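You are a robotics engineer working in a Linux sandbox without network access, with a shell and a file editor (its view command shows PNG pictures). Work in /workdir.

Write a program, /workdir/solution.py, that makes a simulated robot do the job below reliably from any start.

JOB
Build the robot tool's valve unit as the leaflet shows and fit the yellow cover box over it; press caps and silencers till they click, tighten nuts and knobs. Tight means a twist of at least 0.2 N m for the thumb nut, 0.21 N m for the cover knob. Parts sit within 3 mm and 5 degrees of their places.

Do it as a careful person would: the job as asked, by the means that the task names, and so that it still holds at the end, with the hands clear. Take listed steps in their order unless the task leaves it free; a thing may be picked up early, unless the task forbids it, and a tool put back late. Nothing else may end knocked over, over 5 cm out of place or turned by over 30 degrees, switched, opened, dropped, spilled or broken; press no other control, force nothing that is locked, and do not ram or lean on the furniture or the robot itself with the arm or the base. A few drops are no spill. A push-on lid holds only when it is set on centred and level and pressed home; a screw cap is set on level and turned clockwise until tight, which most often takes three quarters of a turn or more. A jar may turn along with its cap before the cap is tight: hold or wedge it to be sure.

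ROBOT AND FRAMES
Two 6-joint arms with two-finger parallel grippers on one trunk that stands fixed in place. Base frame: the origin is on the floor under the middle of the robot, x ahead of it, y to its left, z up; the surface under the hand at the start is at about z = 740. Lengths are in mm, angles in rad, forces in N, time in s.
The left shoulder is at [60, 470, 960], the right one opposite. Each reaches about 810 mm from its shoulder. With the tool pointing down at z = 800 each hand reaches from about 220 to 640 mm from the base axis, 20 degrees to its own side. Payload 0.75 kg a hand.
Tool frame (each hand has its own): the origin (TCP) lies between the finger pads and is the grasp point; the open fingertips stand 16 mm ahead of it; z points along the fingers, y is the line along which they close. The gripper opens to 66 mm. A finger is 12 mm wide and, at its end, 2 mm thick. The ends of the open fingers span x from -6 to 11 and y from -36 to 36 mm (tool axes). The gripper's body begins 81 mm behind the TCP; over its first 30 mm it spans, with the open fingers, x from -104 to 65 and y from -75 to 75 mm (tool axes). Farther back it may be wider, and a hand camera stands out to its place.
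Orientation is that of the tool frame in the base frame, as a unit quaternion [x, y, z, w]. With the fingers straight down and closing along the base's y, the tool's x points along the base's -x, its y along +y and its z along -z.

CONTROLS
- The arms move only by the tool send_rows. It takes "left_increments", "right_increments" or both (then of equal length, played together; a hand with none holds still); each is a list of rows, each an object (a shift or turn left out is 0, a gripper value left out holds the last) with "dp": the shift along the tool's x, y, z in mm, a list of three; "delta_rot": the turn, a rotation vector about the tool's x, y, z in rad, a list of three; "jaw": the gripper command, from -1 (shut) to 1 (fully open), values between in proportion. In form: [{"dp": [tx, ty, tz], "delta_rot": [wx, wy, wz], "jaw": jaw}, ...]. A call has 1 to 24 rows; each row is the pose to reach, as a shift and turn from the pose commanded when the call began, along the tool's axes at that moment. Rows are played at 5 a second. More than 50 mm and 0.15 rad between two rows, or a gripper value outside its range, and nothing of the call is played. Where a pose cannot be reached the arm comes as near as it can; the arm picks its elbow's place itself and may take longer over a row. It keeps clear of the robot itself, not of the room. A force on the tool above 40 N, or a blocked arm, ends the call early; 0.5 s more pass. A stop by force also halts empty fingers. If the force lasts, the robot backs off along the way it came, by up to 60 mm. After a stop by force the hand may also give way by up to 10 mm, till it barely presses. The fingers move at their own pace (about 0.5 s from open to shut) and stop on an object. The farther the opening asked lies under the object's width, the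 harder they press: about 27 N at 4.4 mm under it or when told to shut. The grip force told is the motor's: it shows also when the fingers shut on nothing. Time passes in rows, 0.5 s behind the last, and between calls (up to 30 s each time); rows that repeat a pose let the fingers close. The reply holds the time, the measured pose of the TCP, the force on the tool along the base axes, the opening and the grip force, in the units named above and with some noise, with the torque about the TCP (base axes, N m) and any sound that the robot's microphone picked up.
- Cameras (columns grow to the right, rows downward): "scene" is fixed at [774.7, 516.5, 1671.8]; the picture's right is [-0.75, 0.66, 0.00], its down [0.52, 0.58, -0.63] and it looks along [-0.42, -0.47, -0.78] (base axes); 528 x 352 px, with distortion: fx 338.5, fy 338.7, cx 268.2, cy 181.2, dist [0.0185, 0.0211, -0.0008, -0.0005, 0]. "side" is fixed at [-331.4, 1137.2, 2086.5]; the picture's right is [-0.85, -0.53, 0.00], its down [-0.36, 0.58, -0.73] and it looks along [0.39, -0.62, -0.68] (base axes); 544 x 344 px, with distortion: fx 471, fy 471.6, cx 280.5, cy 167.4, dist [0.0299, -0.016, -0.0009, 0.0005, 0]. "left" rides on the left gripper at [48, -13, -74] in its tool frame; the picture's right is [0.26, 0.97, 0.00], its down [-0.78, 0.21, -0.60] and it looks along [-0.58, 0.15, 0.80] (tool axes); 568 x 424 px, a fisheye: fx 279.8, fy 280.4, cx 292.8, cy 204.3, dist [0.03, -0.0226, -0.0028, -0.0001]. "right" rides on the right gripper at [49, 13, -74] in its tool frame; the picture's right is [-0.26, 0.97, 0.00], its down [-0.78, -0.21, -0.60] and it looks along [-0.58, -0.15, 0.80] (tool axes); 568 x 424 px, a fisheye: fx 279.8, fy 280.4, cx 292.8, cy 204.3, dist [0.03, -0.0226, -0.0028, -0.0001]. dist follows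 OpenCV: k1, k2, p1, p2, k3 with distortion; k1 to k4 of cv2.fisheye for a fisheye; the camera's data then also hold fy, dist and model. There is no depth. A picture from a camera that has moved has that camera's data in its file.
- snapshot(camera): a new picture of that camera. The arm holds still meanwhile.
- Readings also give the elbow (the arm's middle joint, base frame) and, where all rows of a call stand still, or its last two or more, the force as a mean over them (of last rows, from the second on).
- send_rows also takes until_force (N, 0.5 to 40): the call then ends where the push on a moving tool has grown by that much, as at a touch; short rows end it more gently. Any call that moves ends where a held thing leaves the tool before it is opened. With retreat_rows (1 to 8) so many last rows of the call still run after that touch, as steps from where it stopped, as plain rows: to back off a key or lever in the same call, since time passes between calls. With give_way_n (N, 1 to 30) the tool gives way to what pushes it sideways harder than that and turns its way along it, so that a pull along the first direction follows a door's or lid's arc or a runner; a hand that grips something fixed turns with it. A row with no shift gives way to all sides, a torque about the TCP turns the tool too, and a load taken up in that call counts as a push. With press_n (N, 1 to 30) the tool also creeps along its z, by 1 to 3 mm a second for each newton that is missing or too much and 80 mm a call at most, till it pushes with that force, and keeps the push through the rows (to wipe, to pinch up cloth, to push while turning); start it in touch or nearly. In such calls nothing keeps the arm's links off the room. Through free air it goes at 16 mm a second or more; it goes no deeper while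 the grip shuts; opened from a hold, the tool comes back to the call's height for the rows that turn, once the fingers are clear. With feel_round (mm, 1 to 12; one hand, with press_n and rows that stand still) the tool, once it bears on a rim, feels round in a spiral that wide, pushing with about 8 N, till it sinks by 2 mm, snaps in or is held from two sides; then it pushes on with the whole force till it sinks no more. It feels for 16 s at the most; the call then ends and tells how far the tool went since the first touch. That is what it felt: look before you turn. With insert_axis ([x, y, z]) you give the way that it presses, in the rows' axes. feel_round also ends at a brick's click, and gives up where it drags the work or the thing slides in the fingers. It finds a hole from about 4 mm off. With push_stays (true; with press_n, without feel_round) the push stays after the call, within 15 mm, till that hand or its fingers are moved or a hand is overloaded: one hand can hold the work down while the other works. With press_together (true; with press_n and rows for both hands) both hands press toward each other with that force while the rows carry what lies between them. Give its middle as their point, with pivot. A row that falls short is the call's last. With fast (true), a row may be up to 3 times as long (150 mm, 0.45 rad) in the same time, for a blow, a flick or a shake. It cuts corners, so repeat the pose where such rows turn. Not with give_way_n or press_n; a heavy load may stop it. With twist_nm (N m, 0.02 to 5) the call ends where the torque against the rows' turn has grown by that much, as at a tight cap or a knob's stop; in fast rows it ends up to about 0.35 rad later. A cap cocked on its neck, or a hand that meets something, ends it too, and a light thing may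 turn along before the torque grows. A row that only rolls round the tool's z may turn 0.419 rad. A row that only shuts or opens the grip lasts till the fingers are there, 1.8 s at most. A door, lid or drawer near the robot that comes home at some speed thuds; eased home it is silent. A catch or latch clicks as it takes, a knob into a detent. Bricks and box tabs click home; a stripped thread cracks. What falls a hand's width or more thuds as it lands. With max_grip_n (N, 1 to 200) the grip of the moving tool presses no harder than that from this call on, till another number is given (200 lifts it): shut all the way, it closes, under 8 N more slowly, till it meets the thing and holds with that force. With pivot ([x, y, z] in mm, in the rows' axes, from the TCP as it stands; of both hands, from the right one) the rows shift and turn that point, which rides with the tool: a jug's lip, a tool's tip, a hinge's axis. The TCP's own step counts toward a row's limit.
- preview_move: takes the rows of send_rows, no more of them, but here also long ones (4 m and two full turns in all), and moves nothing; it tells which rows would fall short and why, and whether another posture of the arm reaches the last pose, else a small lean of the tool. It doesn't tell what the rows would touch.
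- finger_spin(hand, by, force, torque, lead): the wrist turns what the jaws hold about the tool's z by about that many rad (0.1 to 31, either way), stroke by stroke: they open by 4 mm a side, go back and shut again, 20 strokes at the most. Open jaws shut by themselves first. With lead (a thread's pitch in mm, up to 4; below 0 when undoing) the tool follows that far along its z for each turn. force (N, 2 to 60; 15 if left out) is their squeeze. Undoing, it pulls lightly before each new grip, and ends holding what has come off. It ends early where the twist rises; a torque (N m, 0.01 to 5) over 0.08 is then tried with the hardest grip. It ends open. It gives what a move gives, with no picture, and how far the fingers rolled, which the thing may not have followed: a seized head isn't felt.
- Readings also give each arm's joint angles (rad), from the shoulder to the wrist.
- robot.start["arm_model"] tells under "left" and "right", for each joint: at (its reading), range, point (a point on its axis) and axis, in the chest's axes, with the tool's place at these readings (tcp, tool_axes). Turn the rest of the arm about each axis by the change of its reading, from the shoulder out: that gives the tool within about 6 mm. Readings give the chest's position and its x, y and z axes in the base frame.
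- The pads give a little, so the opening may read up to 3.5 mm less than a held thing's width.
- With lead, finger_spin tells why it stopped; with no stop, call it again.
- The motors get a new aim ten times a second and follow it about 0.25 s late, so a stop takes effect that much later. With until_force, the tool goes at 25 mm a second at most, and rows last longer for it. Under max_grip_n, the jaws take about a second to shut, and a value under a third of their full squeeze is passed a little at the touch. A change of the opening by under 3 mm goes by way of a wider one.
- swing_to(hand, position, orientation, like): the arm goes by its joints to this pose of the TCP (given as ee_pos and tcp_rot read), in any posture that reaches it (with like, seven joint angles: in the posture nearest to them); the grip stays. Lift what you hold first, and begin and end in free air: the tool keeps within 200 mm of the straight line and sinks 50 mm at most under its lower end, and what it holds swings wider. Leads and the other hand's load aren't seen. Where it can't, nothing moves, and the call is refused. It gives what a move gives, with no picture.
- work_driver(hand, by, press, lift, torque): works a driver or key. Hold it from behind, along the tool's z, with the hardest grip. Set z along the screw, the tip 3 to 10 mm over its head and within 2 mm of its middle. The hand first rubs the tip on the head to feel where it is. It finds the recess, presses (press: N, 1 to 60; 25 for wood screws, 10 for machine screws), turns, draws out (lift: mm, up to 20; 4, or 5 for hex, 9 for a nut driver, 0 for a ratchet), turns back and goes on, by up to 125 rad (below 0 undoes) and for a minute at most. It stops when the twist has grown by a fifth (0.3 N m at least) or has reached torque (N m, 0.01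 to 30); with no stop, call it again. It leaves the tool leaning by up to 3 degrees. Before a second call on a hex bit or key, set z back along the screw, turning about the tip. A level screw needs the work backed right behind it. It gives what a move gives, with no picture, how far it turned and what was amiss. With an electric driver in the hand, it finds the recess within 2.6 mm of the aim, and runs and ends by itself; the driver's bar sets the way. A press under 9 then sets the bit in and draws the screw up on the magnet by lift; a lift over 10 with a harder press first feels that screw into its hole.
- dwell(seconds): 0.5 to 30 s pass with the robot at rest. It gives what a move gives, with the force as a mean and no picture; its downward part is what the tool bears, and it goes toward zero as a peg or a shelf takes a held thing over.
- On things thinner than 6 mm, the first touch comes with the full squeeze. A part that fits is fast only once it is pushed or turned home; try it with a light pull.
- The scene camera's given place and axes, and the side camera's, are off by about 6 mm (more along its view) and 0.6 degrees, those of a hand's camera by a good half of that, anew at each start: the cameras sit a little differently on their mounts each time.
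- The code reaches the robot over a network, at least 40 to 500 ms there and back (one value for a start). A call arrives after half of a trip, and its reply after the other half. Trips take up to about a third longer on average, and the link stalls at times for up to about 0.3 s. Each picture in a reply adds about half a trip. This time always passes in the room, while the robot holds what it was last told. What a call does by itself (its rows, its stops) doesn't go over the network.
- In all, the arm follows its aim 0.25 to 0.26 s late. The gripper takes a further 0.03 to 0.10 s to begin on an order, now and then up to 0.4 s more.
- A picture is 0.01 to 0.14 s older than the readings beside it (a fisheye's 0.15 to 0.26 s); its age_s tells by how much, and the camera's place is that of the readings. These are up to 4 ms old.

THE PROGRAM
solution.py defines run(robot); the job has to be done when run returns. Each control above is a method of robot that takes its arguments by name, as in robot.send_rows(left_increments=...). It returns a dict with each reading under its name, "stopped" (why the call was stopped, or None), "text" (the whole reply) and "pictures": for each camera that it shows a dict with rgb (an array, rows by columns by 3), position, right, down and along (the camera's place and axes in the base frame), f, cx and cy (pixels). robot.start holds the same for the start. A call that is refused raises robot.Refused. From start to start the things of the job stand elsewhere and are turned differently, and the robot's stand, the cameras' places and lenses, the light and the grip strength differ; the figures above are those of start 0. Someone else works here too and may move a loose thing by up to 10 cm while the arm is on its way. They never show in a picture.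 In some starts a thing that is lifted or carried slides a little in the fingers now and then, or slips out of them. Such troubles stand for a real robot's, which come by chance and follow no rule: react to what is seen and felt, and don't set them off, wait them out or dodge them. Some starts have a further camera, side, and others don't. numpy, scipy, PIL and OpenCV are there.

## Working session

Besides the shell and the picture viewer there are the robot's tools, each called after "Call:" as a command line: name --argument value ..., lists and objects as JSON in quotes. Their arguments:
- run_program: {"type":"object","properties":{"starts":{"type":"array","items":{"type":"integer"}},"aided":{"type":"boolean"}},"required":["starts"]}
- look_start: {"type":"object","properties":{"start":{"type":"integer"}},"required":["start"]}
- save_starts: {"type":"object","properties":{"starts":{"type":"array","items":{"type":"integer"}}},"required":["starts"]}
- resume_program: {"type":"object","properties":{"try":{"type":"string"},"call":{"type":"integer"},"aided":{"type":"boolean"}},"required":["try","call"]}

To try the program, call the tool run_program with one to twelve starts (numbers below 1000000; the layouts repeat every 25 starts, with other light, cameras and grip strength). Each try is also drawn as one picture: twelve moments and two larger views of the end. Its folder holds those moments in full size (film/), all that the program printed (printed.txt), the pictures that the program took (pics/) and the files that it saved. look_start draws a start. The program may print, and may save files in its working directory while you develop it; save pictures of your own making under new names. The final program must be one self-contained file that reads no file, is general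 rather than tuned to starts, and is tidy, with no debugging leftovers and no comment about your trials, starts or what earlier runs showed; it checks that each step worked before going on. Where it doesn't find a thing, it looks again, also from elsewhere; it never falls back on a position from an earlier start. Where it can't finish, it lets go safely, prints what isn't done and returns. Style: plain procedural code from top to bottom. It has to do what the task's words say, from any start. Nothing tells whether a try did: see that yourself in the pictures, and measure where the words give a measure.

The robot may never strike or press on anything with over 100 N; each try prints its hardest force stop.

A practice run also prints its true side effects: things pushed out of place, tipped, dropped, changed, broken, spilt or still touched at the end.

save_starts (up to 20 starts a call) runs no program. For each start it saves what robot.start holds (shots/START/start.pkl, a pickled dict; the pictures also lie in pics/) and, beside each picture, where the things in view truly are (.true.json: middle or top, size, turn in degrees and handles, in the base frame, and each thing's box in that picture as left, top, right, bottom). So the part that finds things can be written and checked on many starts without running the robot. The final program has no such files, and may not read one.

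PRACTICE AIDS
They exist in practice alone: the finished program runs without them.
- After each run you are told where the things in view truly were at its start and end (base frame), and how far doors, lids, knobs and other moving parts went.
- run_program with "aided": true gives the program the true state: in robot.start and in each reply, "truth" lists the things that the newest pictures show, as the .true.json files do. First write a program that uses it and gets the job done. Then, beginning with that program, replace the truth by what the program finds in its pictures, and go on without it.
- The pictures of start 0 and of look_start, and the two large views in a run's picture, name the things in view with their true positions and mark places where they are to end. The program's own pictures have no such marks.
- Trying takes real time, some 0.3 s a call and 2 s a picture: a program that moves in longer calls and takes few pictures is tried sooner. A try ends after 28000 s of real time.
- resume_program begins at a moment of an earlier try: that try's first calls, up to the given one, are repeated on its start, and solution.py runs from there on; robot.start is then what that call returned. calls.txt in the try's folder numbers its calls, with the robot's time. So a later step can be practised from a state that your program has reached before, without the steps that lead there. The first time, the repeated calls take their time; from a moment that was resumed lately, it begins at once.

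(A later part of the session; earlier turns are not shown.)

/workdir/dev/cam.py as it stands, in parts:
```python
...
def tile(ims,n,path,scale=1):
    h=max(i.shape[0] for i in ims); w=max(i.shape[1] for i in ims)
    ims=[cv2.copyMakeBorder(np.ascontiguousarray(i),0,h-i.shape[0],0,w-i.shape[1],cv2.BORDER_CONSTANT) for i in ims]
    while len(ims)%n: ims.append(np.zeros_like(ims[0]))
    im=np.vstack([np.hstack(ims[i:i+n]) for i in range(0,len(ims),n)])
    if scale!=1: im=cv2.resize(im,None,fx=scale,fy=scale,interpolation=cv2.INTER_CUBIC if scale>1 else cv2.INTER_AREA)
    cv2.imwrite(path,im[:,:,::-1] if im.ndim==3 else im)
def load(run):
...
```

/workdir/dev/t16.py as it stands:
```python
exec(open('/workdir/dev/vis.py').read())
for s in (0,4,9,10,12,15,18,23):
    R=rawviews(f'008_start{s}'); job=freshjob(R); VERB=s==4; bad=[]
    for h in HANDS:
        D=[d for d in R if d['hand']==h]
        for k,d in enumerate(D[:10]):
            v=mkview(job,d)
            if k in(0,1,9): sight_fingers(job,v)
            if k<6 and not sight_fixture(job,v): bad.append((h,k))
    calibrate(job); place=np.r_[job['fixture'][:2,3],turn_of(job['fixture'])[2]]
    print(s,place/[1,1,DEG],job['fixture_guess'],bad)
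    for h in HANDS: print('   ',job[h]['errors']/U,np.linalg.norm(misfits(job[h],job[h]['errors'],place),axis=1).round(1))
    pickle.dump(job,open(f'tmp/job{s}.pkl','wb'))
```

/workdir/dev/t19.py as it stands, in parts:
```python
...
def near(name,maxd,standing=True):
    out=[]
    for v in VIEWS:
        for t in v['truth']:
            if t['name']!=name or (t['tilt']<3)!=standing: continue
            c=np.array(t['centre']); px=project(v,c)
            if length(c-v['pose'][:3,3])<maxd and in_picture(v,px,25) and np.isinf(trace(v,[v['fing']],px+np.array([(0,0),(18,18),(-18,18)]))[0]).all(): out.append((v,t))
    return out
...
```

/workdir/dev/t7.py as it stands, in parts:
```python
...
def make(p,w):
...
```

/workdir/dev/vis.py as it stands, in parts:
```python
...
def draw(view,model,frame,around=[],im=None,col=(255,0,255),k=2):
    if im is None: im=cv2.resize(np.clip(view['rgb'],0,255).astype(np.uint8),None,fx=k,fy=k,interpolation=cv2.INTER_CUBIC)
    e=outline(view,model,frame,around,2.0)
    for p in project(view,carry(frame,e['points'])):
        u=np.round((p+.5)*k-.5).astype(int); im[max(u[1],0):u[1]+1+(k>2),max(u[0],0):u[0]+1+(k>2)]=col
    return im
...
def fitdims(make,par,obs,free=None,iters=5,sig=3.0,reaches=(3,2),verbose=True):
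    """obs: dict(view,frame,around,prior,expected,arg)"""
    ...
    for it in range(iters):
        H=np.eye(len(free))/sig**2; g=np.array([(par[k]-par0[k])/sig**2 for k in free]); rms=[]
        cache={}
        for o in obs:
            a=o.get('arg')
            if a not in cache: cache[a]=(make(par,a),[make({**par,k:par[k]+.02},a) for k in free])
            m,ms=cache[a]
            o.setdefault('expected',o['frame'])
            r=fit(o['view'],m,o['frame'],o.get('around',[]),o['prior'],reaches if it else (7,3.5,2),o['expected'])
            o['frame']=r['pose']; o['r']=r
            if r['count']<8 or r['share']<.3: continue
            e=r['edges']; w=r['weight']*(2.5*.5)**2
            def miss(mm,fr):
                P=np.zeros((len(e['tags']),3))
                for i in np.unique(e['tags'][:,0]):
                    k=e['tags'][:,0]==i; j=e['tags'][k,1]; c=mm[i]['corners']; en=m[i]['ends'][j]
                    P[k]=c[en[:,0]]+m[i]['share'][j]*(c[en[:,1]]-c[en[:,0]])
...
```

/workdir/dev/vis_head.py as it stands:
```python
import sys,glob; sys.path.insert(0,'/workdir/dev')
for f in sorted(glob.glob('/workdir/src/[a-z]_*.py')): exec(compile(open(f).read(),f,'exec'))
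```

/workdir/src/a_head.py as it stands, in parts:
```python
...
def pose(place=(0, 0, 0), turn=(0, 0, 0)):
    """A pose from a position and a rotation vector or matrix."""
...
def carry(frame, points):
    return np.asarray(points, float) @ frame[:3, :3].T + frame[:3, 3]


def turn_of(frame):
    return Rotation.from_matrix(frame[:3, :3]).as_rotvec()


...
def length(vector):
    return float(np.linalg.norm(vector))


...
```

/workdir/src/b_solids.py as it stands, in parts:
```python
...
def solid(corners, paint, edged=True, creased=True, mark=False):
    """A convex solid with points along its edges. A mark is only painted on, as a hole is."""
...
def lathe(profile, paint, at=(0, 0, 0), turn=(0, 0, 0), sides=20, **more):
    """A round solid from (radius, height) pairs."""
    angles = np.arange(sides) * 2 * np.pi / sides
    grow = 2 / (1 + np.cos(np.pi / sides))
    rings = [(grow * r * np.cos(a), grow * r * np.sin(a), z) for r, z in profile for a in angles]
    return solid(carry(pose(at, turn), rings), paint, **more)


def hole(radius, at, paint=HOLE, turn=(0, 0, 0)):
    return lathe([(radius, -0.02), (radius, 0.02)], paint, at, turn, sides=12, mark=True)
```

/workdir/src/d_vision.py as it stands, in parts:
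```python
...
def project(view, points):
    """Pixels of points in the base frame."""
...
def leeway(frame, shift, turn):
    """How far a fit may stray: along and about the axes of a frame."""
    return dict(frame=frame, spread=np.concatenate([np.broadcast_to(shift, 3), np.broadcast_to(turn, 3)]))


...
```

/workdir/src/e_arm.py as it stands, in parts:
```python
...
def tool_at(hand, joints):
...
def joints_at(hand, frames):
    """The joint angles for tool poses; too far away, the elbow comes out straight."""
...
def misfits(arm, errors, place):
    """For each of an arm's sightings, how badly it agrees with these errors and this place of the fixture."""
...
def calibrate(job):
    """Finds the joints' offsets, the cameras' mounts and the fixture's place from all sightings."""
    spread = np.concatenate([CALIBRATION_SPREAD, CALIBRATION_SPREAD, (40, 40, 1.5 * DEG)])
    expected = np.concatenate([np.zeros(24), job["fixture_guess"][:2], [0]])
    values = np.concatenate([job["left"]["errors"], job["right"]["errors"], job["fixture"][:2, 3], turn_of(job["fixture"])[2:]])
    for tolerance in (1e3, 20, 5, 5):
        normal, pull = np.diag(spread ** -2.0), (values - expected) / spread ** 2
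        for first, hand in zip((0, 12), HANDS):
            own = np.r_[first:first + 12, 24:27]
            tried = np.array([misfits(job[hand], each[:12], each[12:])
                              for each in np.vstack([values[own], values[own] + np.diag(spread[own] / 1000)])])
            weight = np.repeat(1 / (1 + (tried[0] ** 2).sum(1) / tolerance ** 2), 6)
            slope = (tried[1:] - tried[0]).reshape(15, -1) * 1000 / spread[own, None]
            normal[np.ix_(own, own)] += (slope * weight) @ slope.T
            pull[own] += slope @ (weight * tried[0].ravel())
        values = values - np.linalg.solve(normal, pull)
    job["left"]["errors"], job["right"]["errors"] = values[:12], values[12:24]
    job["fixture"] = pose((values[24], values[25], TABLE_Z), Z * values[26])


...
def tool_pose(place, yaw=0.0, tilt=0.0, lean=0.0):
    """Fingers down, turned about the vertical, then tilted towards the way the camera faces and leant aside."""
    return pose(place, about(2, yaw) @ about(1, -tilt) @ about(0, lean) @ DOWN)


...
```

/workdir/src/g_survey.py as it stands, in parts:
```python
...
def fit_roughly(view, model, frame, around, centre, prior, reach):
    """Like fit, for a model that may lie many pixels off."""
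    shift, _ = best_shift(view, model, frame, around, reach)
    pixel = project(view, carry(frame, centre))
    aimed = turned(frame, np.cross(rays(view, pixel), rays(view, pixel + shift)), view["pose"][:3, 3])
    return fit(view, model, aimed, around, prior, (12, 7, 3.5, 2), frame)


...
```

View /workdir/tmp/a.png

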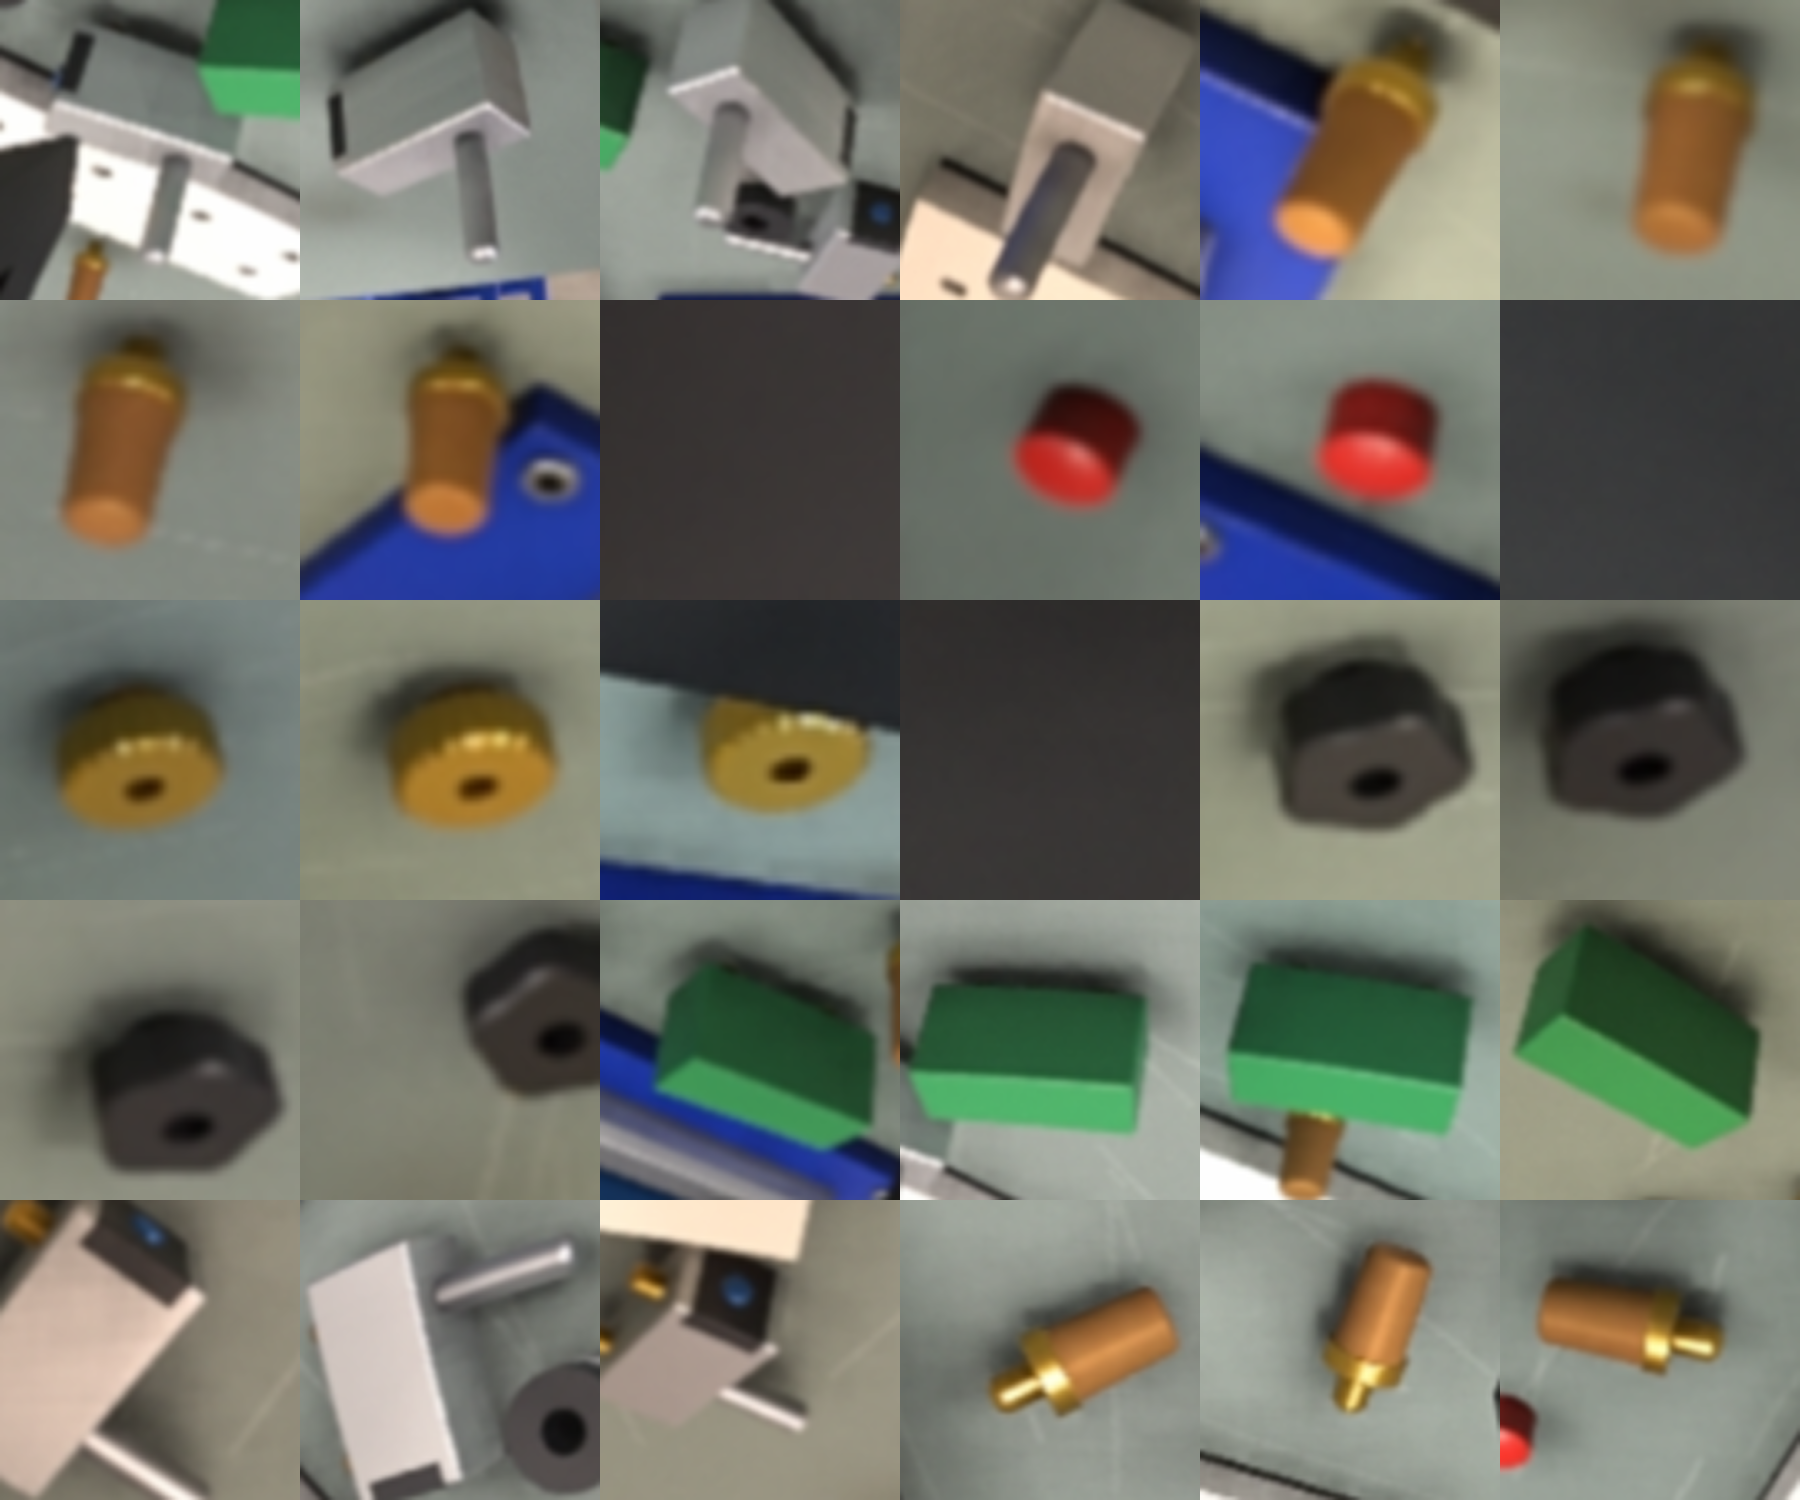

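```bash
cd /workdir; cat > dev/t20.py <<'E'
exec(open('/workdir/dev/t19.py').read().split("if __name__")[0])
def valve(p,a=None):
    return [box((-p['L'],p['L']),(-p['W'],p['W']),(p['z0'],p['z1']),METAL),
      box((-p['L']-.1,p['px']),(-p['W']-.1,p['W']+.1),(p['p0'],p['p1']),BLACK),
      lathe([(p['sr'],p['z1']),(p['sr'],p['z2']-2),(p['sr']-1.2,p['z2'])],METAL,(p['sx'],0,0),sides=12),
      hole(p['br'],(-p['L']-.3,0,p['bz']),BLUE,Y*np.pi/2)]+[lathe([(2,0),(p['pr'],1.5),(p['pr'],p['z0'])],BRASS,(x,0,0),sides=10) for x in(-16,16)]
def block(p,a=None): return [box((-p['L'],p['L']),(-p['W'],p['W']),(p['z0'],p['z1']),GREEN)]+[lathe([(2,0),(3,1.5),(3,p['z0'])],BRASS,(x,0,0),sides=10) for x in(-16,16)]
def sil(p,a=None): return [lathe([(p['r0']-1.3,0),(p['r0'],2),(p['r0'],p['z0'])],BRASS,sides=12),lathe([(p['r1'],p['z0']),(p['r1'],p['z1'])],BRASS),lathe([(p['r2'],p['z1']),(p['r3'],p['z2']-1),(p['r3']-1,p['z2'])],ORANGE)]
def coil(p,a=None): return [lathe([(p['r'],0),(p['r'],p['h'])],BLACK,sides=24),lathe([(p['r']+.1,p['z0']),(p['r']+.1,p['z1'])],MIRROR,sides=24),hole(p['b'],(0,0,p['h']))]
def cap(p,a=None): return [lathe([(p['r'],0),(p['r'],p['h']-1.5),(p['r2'],p['h'])],RED)]
def nut(p,a=None): return [lathe([(p['r'],p['z0']),(p['r'],p['h']-.8),(p['r']-.8,p['h'])],BRASS,sides=24),lathe([(6,0),(6,p['z0'])],BRASS,edged=False),hole(p['b'],(0,0,p['h']))]
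def knob(p,a=None):
    pts=[(r*np.cos(k*72*DEG+d*DEG),r*np.sin(k*72*DEG+d*DEG),z) for k in range(5) for d,r in((-17,p['r2']),(-6,p['r']),(6,p['r']),(17,p['r2'])) for z in(p['z0'],p['h'])]
    return [solid(pts,BLACK),lathe([(7,0),(7,p['z0'])],BLACK,edged=False),hole(p['b'],(0,0,p['h']))]
def bar(p,a=None):
    m=[box((-p['W'],p['W']),(-p['L'],p['L']),(12,p['h']),BLACK)]+[hole(p['b'],(0,s*76,p['h'])) for s in(1,-1)]
    return m+[box((-p['rx'],p['rx']),(s*p['y0'],s*p['y1']),(0,p['rz']),WHITE) for s in(1,-1)]+[box((-p['mx'],p['mx']),(-p['y0'],p['y0']),(0,p['mz']),WHITE)]
def cover(p,a=None):
    m=[box((-p['X'],p['X']),(-p['Y'],p['Y']),(0,p['h']),YELLOW),box((-p['X']-.05,-p['X']+.05),(-p['cy'],p['cy']),(0,p['cz']),OTHER,mark=True),
       box((p['l0'],p['l1']),(-p['ly'],p['ly']),(p['h']-.02,p['h']+.02),BLACK,mark=True),lathe([(p['hr'],-p['hy']+8),(p['hr'],p['hy']-8)],BLACK,(p['hx'],0,p['hz']),X*np.pi/2,sides=10)]
    return m+[hole(p['b'],(p['bx'],s*p['by'],p['h'])) for s in(1,-1)]+[lathe([(p['hr'],p['h']),(p['hr'],p['hz']-8)],BLACK,(p['hx'],s*p['hy'],0),sides=10) for s in(1,-1)]
SPEC={'air valve':(valve,dict(L=27,W=11,z0=8,z1=36,px=-22,p0=14,p1=34,sr=4,sx=15,z2=68,br=4,bz=24,pr=3),270,(90,-90)),
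 'blanking block':(block,dict(L=27,W=11,z0=8,z1=36),300,(90,)),
 'exhaust silencer':(sil,dict(r0=3.6,z0=10,r1=9,z1=14,r2=7.8,r3=6.8,z2=37),380,(0,)),
 'solenoid coil':(coil,dict(r=13,h=24,z0=7,z1=17,b=4.7),270,(0,)),'coil cap':(cap,dict(r=9,r2=7,h=12),270,(0,)),
 'thumb nut':(nut,dict(r=13,z0=4,h=15,b=3.2),290,(0,)),'cover knob':(knob,dict(r=15.2,r2=14,z0=4,h=18,b=4),350,(0,18,36,54)),
 'clamp bar':(bar,dict(W=9,L=86,h=20,b=3.5,rx=19,y0=45,y1=56,rz=14,mx=8,mz=3),330,(90,)),
 'yellow cover':(cover,dict(X=75,Y=115,h=112,cy=40,cz=42,l0=-62,l1=-42,ly=42,hr=5,hy=50,hx=0,hz=145,b=5,bx=27,by=95),480,(90,-90))}
ims=[]; OUT={}
for name in sys.argv[1:]:
    name=[k for k in SPEC if name in k][0]; make,par,maxd,yaws=SPEC[name]; obs=[]; m=make(par)
    for v,t in near(name,maxd)[:26]:
        if v['pose'][0,3]<150: continue
        best=None
        for y in yaws:
            F=pose((*t['centre'][:2],740),Z*(t['yaw']+y)*DEG); pr=leeway(F,(3,3,1),np.array([.3,.3,2 if len(yaws)<3 else 10])*DEG)
            r=fit(v,m,F,[v['fing'],(FIXTURE,v['F'])],pr)
            if best is None or r['share']>best[0]['share']: best=(r,F,pr,y)
        obs.append(dict(view=v,frame=best[0]['pose'],expected=best[1],prior=best[2],around=[v['fing'],(FIXTURE,v['F'])],y=best[3]))
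    print(name,len(obs),[o['y'] for o in obs] if len(yaws)>1 else '')
    par=fitdims(make,par,obs,iters=6,verbose=False); m=make(par)
    e=np.array([o['frame'][:3,3]-o['expected'][:3,3] for o in obs]); print('  share',np.mean([o['r']['share'] for o in obs]).round(2),'off',e.mean(0),e.std(0))
    for o in sorted(obs,key=lambda o:length(o['frame'][:3,3]-o['view']['pose'][:3,3]))[:3]:
        r=45 if 'bar' not in name and 'yellow' not in name else 130; k=4 if r==45 else 2
        u=(project(o['view'],carry(o['frame'],(0,0,18 if 'yellow' not in name else 90)))*k).astype(int)+600
        ims.append(cv2.resize(cv2.copyMakeBorder(draw(o['view'],m,o['frame'],o['around'],k=k),600,600,600,600,0)[u[1]-r*k:u[1]+r*k,u[0]-r*k:u[0]+r*k],(320,320) if r==45 else (520,520)))
tile(ims,6 if r==45 else 3,'tmp/a.png')
E
time python dev/t20.py valve block silen solen cap nut knob
```

```text
air valve 23 [90, 90, 90, 90, 90, 90, 90, 90, -90, -90, 90, 90, 90, 90, 90, 90, 90, 90, 90, -90, -90, 90, 90]
{'L': 26.89, 'W': 10.7, 'z0': 7.49, 'z1': 34.28, 'px': -21.22, 'p0': 11.78, 'p1': 30.94, 'sr': 4.15, 'sx': 14.03, 'z2': 66.85, 'br': 3.69, 'bz': 21.3, 'pr': 3.0}
sd {'L': 0.13, 'W': 0.06, 'z0': 0.63, 'z1': 0.53, 'px': 0.22, 'p0': 0.65, 'p1': 0.58, 'sr': 0.08, 'sx': 0.16, 'z2': 0.49, 'br': 0.22, 'bz': 0.66, 'pr': 3.0}
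  share 0.68 off [ 0.45  1.14 -0.16] [2.2  2.01 0.37]
blanking block 16 
{'L': 26.71, 'W': 10.82, 'z0': 6.56, 'z1': 33.52}
sd {'L': 0.13, 'W': 0.07, 'z0': 0.76, 'z1': 0.65}
  share 0.88 off [ 1.18  1.26 -0.07] [2.52 2.25 0.36]
exhaust silencer 25 
{'r0': 3.79, 'z0': 9.34, 'r1': 9.08, 'z1': 13.48, 'r2': 7.6, 'r3': 7.01, 'z2': 35.71}
sd {'r0': 0.6, 'z0': 0.74, 'r1': 0.18, 'z1': 0.79, 'r2': 0.3, 'r3': 0.18, 'z2': 0.66}
  share 0.59 off [ 0.22  0.58 -0.02] [0.94 0.85 0.11]
solenoid coil 23 
{'r': 12.78, 'h': 23.58, 'z0': 7.25, 'z1': 15.78, 'b': 4.57}
sd {'r': 0.06, 'h': 0.19, 'z0': 0.19, 'z1': 0.18, 'b': 0.09}
  share 0.69 off [ 0.46  0.97 -0.06] [1.59 2.05 0.2 ]
coil cap 19 
{'r': 8.56, 'r2': 6.68, 'h': 11.36}
sd {'r': 0.15, 'r2': 1.27, 'h': 0.59}
  share 0.49 off [-0.16 -0.08 -0.03] [1.17 0.78 0.1 ]
thumb nut 9 
{'r': 12.74, 'z0': 4.25, 'h': 14.56, 'b': 2.64}
sd {'r': 0.37, 'z0': 1.68, 'h': 1.56, 'b': 0.85}
  share 0.23 off [ 0.02  0.3  -0.  ] [0.26 0.98 0.02]
cover knob 11 [54, 0, 54, 54, 54, 18, 54, 54, 18, 18, 0]
{'r': 15.35, 'r2': 14.0, 'z0': 4.92, 'h': 16.69, 'b': 3.66}
sd {'r': 0.22, 'r2': 3.0, 'z0': 1.1, 'h': 0.97, 'b': 0.29}
  share 0.61 off [-0.43  0.93 -0.01] [1.34 1.43 0.1 ]
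real	0m27.744s
user	0m25.871s
sys	0m1.759s
```

View /workdir/tmp/a.png

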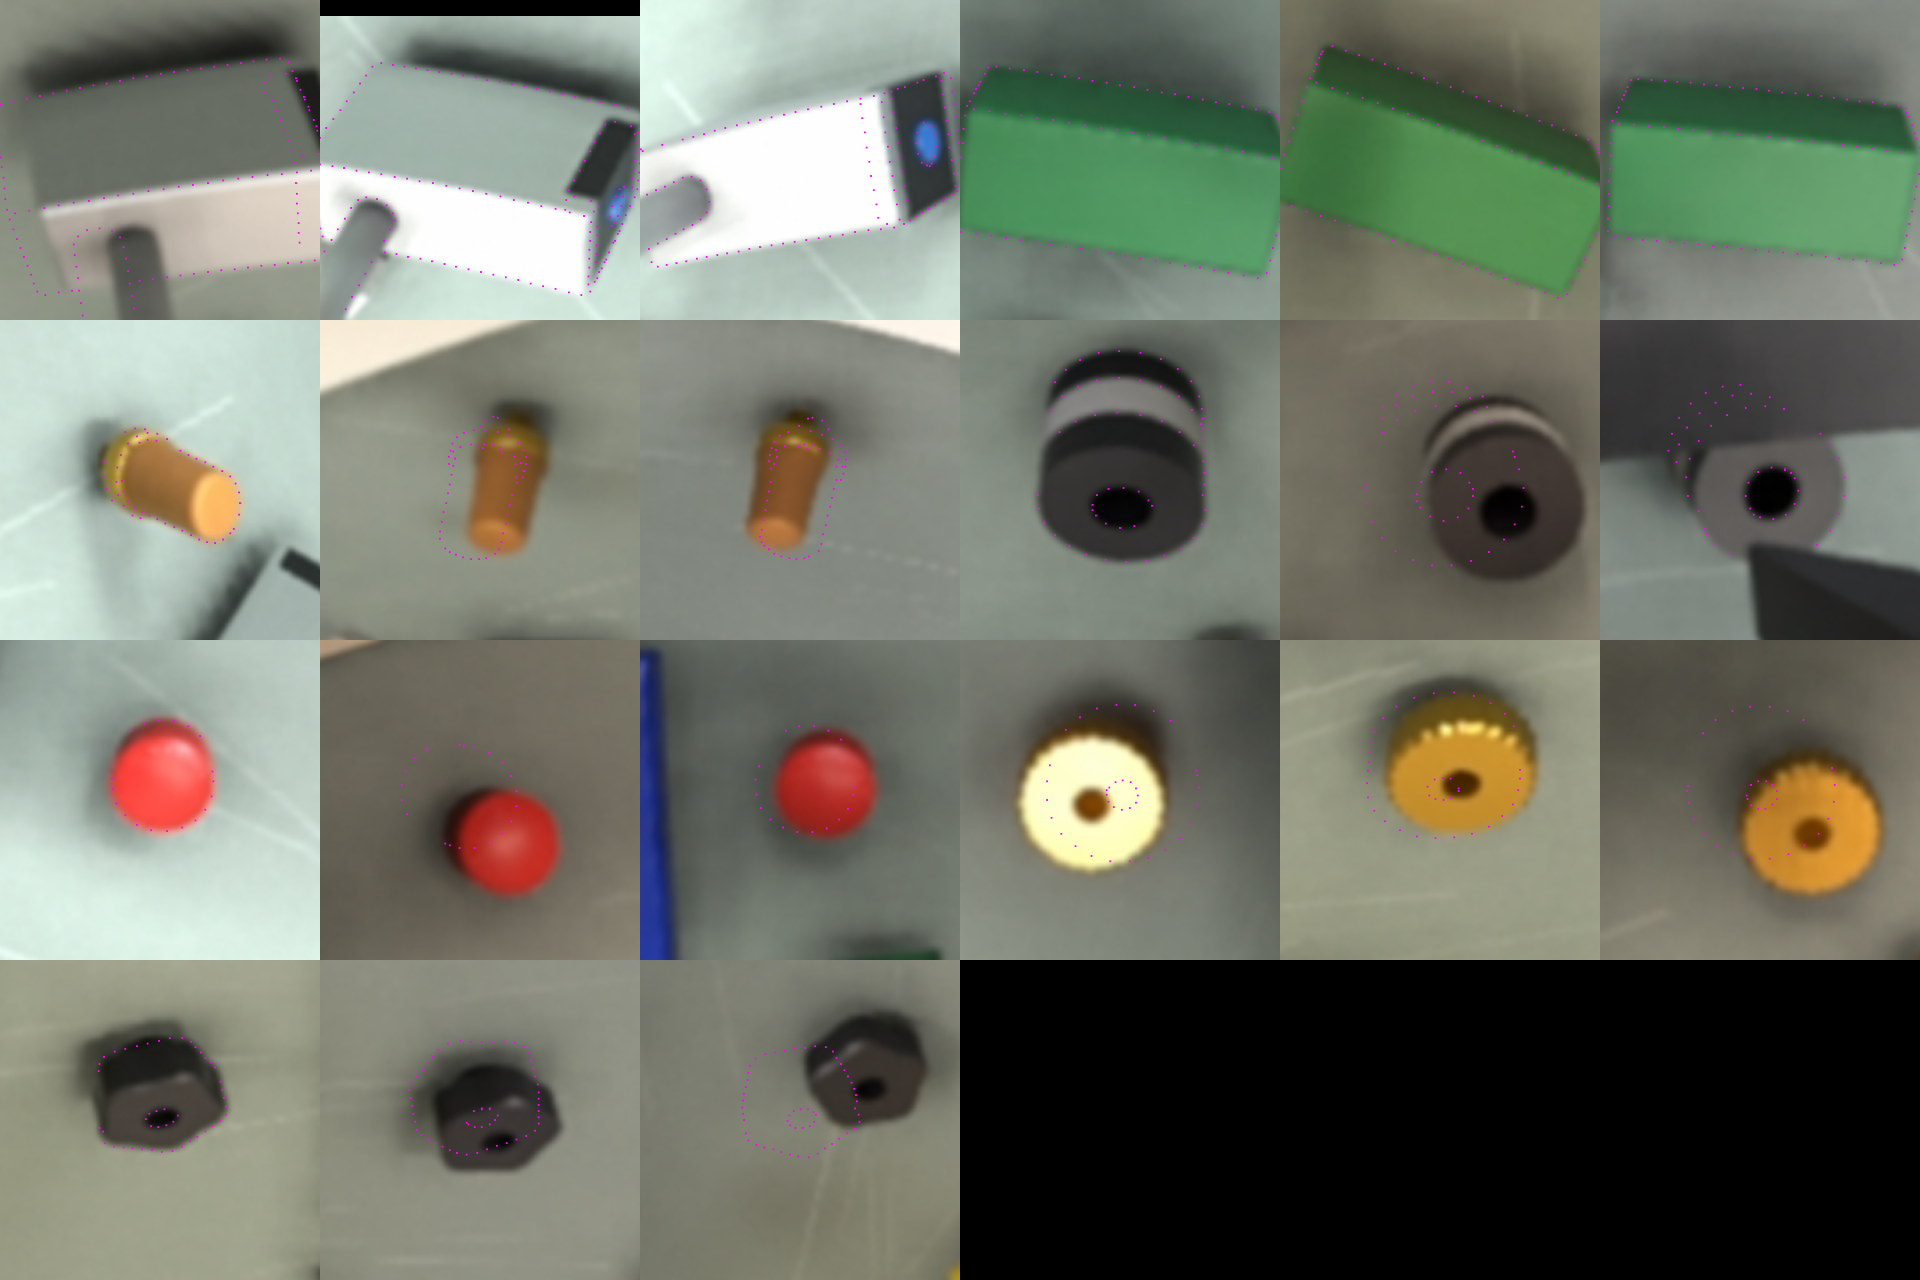

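```bash
cd /workdir; cat > dev/t21.py <<'E'
exec(open('/workdir/dev/t20.py').read().split("ims=[]; OUT")[0])
for s in S:
  for h in HANDS:
    A=[];B=[]
    for name in('solenoid coil','coil cap','thumb nut','exhaust silencer'):
        make,par,maxd,yaws=SPEC[name]; m=make(par)
        for v,t in near(name,420):
            if v['s']!=s or v['hand']!=h or v['pose'][0,3]<150: continue
            F=pose((*t['centre'][:2],740)); r=fit_roughly(v,m,F,[v['fing']],(0,0,10),leeway(F,(10,10,.3),.1*DEG),18)
            if r['share']>.6 and r['count']>8: A.append(r['pose'][:2,3]); B.append(F[:2,3])
    A=np.array(A);B=np.array(B); f=v['F']; f=[v for v in VIEWS if v['s']==s][0]['F']
    a=A-f[:2,3]; J=np.zeros((len(A),2,3)); J[:,0,0]=J[:,1,1]=1; J[:,0,2]=-a[:,1]; J[:,1,2]=a[:,0]
    x=np.linalg.lstsq(J.reshape(-1,3),(B-A).ravel(),rcond=None)[0]; res=(B-A)-J@x
    print(s,h,len(A),'shift',x[:2],'true fixture',f[:2,3]+x[:2],'yaw %.2f'%((turn_of(f)[2]+x[2])/DEG),'res',res.std(0),abs(res).max().round(1))
E
time python dev/t21.py
```

```text
0 left 27 shift [-1.35  0.56] true fixture [381.97 -49.49] yaw 0.12 res [1.57 0.89] 3.3
0 right 12 shift [-0.18  0.55] true fixture [383.14 -49.51] yaw 0.18 res [0.96 1.05] 3.0
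4 left 27 shift [-5.67 -3.95] true fixture [433.08   0.19] yaw -0.01 res [0.89 0.96] 2.7
4 right 9 shift [-5.21 -3.08] true fixture [433.54   1.05] yaw -0.15 res [1.42 1.42] 2.8
9 left 30 shift [-1.09  0.81] true fixture [ 433.98 -100.79] yaw -0.03 res [2.52 3.1 ] 12.7
9 right 10 shift [-2.1   2.15] true fixture [432.96 -99.45] yaw -0.16 res [0.96 0.79] 1.7
10 left 24 shift [2.88 1.46] true fixture [433.15  -0.25] yaw -0.03 res [1.64 1.55] 4.8
10 right 5 shift [2.86 1.15] true fixture [433.13  -0.55] yaw 0.00 res [0.79 0.9 ] 1.2
12 left 25 shift [ 1.68 -3.47] true fixture [431.75  99.95] yaw -0.25 res [0.75 1.3 ] 3.6
12 right 6 shift [ 1.7 -3.9] true fixture [431.76  99.51] yaw -0.01 res [1.01 1.96] 4.3
15 left 25 shift [ 0.44 -3.79] true fixture [434.04 -50.7 ] yaw -0.27 res [1.87 1.79] 5.2
15 right 21 shift [-0.85 -2.7 ] true fixture [432.76 -49.61] yaw 0.07 res [1.08 1.11] 2.5
18 left 28 shift [-11.83  -6.9 ] true fixture [433.83  99.92] yaw 0.04 res [0.97 1.21] 3.3
18 right 1 shift [-6.55  2.61] true fixture [439.11 109.43] yaw -3.77 res [0. 0.] 0.0
23 left 35 shift [-3.45 -3.17] true fixture [432.37 -99.8 ] yaw -0.14 res [1.16 1.31] 4.6
23 right 16 shift [-2.81 -2.37] true fixture [433.01 -99.  ] yaw 0.34 res [1.52 1.36] 3.5
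real	0m16.189s
user	0m15.014s
sys	0m1.336s
```

```bash
cd /workdir; sed -i 's/(40, 40, 1.5 \* DEG)/(40, 40, 0.12 * DEG)/' src/e_arm.py; sed -i 's/VERB=s==4/VERB=0/' dev/t16.py; python dev/t16.py | grep -v '^  '; python - <<'E'
s=open('dev/t20.py').read()
s=s.replace("r=fit(v,m,F,[v['fing'],(FIXTURE,v['F'])],pr)","r=fit_roughly(v,m,F,[v['fing'],(FIXTURE,v['F'])],(0,0,12),pr,15)").replace("leeway(F,(3,3,1)","leeway(F,(5,5,.7)")
s=s.replace("par=fitdims(make,par,obs,iters=6,verbose=False)","par=fitdims(make,par,obs,free=[k for k in par if k not in FIX.get(name,())],iters=6,verbose=False)")
s=s.replace("ims=[]; OUT={}","FIX={'air valve':['z2'],'blanking block':['z1'],'exhaust silencer':['z2'],'solenoid coil':['h'],'coil cap':['h'],'thumb nut':['h'],'cover knob':['h'],'clamp bar':['h']}\nims=[]; OUT={}")
open('dev/t20.py','w').write(s)
s=open('dev/vis.py').read().replace("reaches if it else (7,3.5,2)","reaches"); open('dev/vis.py','w').write(s)
E
python dev/t20.py valve block silen solen cap nut knob | grep -v '^sd'; python dev/t20.py bar yellow
```

```text
0 [383.31 -50.12   0.14] [377.24 -78.14   0.  ] [('left', 2)]
4 [438.56   3.98   0.32] [405.74  14.37   0.  ] []
9 [ 435.14 -101.49   -0.21] [ 438.44 -126.      0.  ] []
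10 [430.28  -1.7   -0.13] [435.54 -20.14   0.  ] []
12 [430.06 103.28   0.2 ] [428.    46.31   0.  ] []
15 [433.65 -46.92   0.16] [426.04 -27.84   0.  ] []
18 [445.02 106.04   0.33] [432. 146.   0.] [('right', 2)]
23 [435.92 -96.64   0.2 ] [ 435.06 -149.79    0.  ] [('left', 0)]
air valve 23 [90, 90, 90, 90, 90, 90, 90, 90, 90, 90, 90, 90, 90, 90, 90, 90, 90, 90, 90, 90, 90, 90, 90]
{'L': 26.77, 'W': 10.65, 'z0': 8.52, 'z1': 35.05, 'px': -21.3, 'p0': 12.65, 'p1': 31.81, 'sr': 4.2, 'sx': 13.75, 'z2': 68, 'br': 3.86, 'bz': 21.93, 'pr': 3.0}
  share 0.8 off [ 0.82  2.01 -0.12] [3.37 3.21 0.14]
blanking block 16 
{'L': 26.24, 'W': 10.63, 'z0': 9.36, 'z1': 36}
  share 0.94 off [ 0.57  2.13 -0.15] [3.31 3.81 0.23]
exhaust silencer 25 
{'r0': 3.57, 'z0': 10.29, 'r1': 8.9, 'z1': 14.65, 'r2': 7.55, 'r3': 6.82, 'z2': 37}
  share 0.7 off [ 0.36  0.59 -0.03] [1.47 2.51 0.05]
solenoid coil 23 
{'r': 12.67, 'h': 24, 'z0': 7.39, 'z1': 15.94, 'b': 4.57}
  share 0.95 off [ 2.41  2.83 -0.03] [3.94 2.91 0.13]
coil cap 19 
{'r': 8.42, 'r2': 6.34, 'h': 12}
  share 0.71 off [-0.47  0.89 -0.02] [2.24 2.16 0.05]
thumb nut 9 
{'r': 12.54, 'z0': 4.49, 'h': 15, 'b': 2.98}
  share 0.47 off [ 0.04  2.23 -0.02] [1.41 1.87 0.04]
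cover knob 11 [54, 36, 54, 54, 54, 54, 18, 54, 36, 18, 36]
{'r': 15.19, 'r2': 13.95, 'z0': 5.03, 'h': 18, 'b': 3.61}
  share 0.8 off [-0.29  2.63 -0.03] [2.72 2.31 0.07]
clamp bar 18 
{'W': 8.65, 'L': 85.2, 'h': 20, 'b': 3.5, 'rx': 19.13, 'y0': 45.14, 'y1': 56.86, 'rz': 13.07, 'mx': 8.89, 'mz': 2.67}
sd {'W': 0.04, 'L': 0.17, 'b': 0.11, 'rx': 0.15, 'y0': 0.41, 'y1': 0.38, 'rz': 0.34, 'mx': 0.19, 'mz': 1.54}
  share 0.61 off [ 1.71  0.56 -0.08] [3.23 2.14 0.17]
yellow cover 23 [90, 90, 90, 90, -90, 90, 90, 90, 90, 90, 90, 90, 90, 90, 90, -90, -90, -90, 90, 90, -90, -90, 90]
{'X': 72.81, 'Y': 113.91, 'h': 109.19, 'cy': 39.94, 'cz': 39.55, 'l0': -60.59, 'l1': -43.13, 'ly': 40.72, 'hr': 5.27, 'hy': 49.81, 'hx': -0.33, 'hz': 143.54, 'b': 4.87, 'bx': 28.15, 'by': 94.91}
sd {'X': 0.11, 'Y': 0.26, 'h': 0.22, 'cy': 0.87, 'cz': 0.63, 'l0': 0.22, 'l1': 0.21, 'ly': 0.42, 'hr': 0.06, 'hy': 0.3, 'hx': 0.13, 'hz': 0.25, 'b': 0.38, 'bx': 0.57, 'by': 0.5}
  share 0.66 off [ 1.98  2.66 -0.22] [5.28 3.   0.35]
```

View /workdir/tmp/a.png

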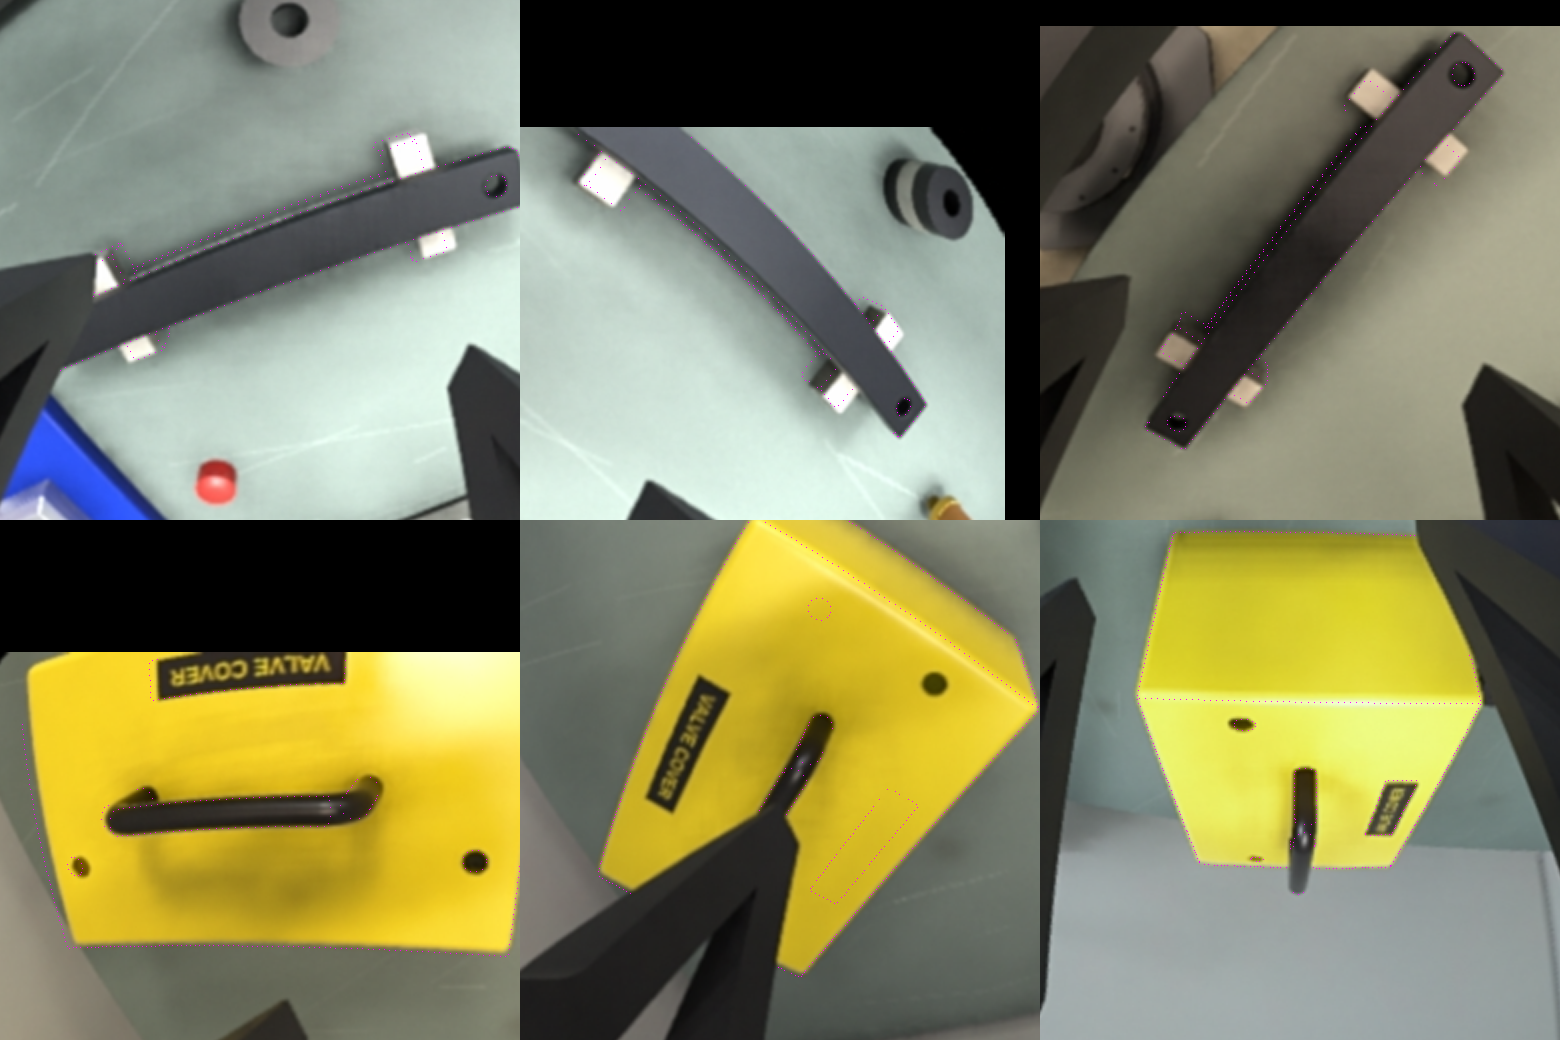

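```bash
cd /workdir; cat > dev/t22.py <<'E'
exec(open('/workdir/dev/vis.py').read())
from scipy.optimize import least_squares
TRUE={0:(383,-50),4:(433,0),9:(433,-100),10:(433,0),12:(433,100),15:(433,-50),18:(433,100),23:(433,-100)}
P=[]
for s,f in TRUE.items():
    job=pickle.load(open(f'tmp/job{s}.pkl','rb')); est=np.r_[job['fixture'][:2,3],turn_of(job['fixture'])[2]]
    for h in HANDS:
        a=job[h]; m=np.linalg.norm(misfits(a,a['errors'],est),axis=1)[len(a['finger_sights']):]; a['sights']=[x for x,k in zip(a['sights'],m) if k<8]
        c0=(misfits(a,a['errors'],est)**2).sum()
        r=least_squares(lambda e:np.r_[misfits(a,e,(*f,0)).ravel(),e/CALIBRATION_SPREAD],a['errors'],x_scale=CALIBRATION_SPREAD)
        sg=1 if h=='left' else -1; out=[]
        for p in((330,sg*130,1030),(430,0,800),(430,sg*200,800),(430,sg*470,800)):
            q=joints_at(h,tool_pose(p)); out.append((tool_at(h,q+r.x[:6])[:3,3]-p).round(0))
        print(s,h[0],'chi %.0f -> %.0f'%(c0,(r.fun[:-12]**2).sum()),(r.x/U)[:6],*out); P.append(r.x/U)
print(np.mean(P,0),np.std(P,0),sep='\n')
E
python dev/t22.py
```

```text
0 l chi 60 -> 58 [-0.01  0.55 -0.45  0.15  0.18 -1.24] [ 1. -1. -2.] [ 0.  1. -3.] [ 1. -0. -3.] [ 1.  0. -2.]
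0 r chi 55 -> 60 [ 0.68  0.5  -0.06 -1.66 -0.33  0.82] [ 2.  1. -3.] [-1.  1. -5.] [-0.  1. -4.] [ 0.  0. -3.]
4 l chi 42 -> 45 [-0.79  0.47 -0.16  1.65 -0.79  4.59] [ 2. -3. -3.] [-1. -3. -4.] [ 1. -3. -3.] [ 3. -1. -2.]
4 r chi 68 -> 369 [ 1.15  0.12  0.11 -1.02 -2.31  0.6 ] [ 1.  9. -1.] [-2. 11. -2.] [ 2.  9. -1.] [ 7.  5. -1.]
9 l chi 77 -> 133 [-0.96  0.81 -0.42  1.42 -1.1   0.11] [ 2. -6. -4.] [-2. -6. -6.] [ 1. -6. -5.] [ 5. -3. -4.]
9 r chi 66 -> 66 [ 1.83  0.57 -0.13 -4.31 -0.65  4.96] [ 3.  2. -3.] [-2.  4. -5.] [-0.  3. -4.] [ 2.  2. -3.]
10 l chi 47 -> 48 [-0.39  0.41  0.09  1.59 -0.49 -2.34] [ 3.  0. -4.] [ 1.  1. -5.] [ 1.  1. -4.] [-0.  1. -3.]
10 r chi 101 -> 169 [-0.39  0.36  0.14 -0.44  0.65 -1.18] [ 2. -5. -3.] [ 2. -6. -4.] [-1. -6. -3.] [-4. -4. -3.]
12 l chi 103 -> 243 [ 0.15  0.82 -0.77  0.91  1.64  0.37] [ 2.  4. -2.] [ 1.  7. -4.] [-0.  5. -3.] [-2.  3. -2.]
12 r chi 46 -> 54 [-1.59  0.06  0.36  3.46  0.89  1.13] [-3. -3. -2.] [ 1. -6. -2.] [-3. -5. -2.] [-6. -2. -1.]
15 l chi 51 -> 85 [-0.59  0.69 -0.13  2.97  0.63  0.03] [ 4.  4. -4.] [ 1.  5. -6.] [-0.  5. -5.] [-3.  3. -4.]
15 r chi 44 -> 91 [ 0.18  0.22  0.25  0.55 -1.48 -4.27] [ 0.  6. -3.] [-1.  5. -4.] [ 1.  4. -3.] [ 3.  2. -2.]
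18 l chi 49 -> 200 [-1.09  0.17  0.18  1.11 -1.69 -3.53] [-0. -7. -2.] [-3. -8. -3.] [ 0. -7. -2.] [ 4. -5. -2.]
18 r chi 45 -> 502 [ 0.21 -0.58  0.79  2.42 -2.49  3.84] [-5. 10.  1.] [-4. 12.  2.] [-1. 10.  2.] [5. 7. 1.]
23 l chi 69 -> 60 [ 0.17  0.3  -0.32 -0.13  0.12  0.23] [ 1. -0. -1.] [ 1.  1. -1.] [ 1.  0. -1.] [ 1.  1. -1.]
23 r chi 34 -> 194 [-1.55 -0.36  0.85  4.65 -1.15  0.16] [-3.  3. -1.] [1. 1. 0.] [-0.  0. -0.] [-1.  1. -0.]
[-0.19  0.32  0.02  0.83 -0.52  0.27 -0.09 -0.74 -0.21 -0.26  0.09  0.06]
[0.9  0.37 0.41 2.08 1.13 2.51 2.13 2.   4.37 0.22 0.23 0.13]
```

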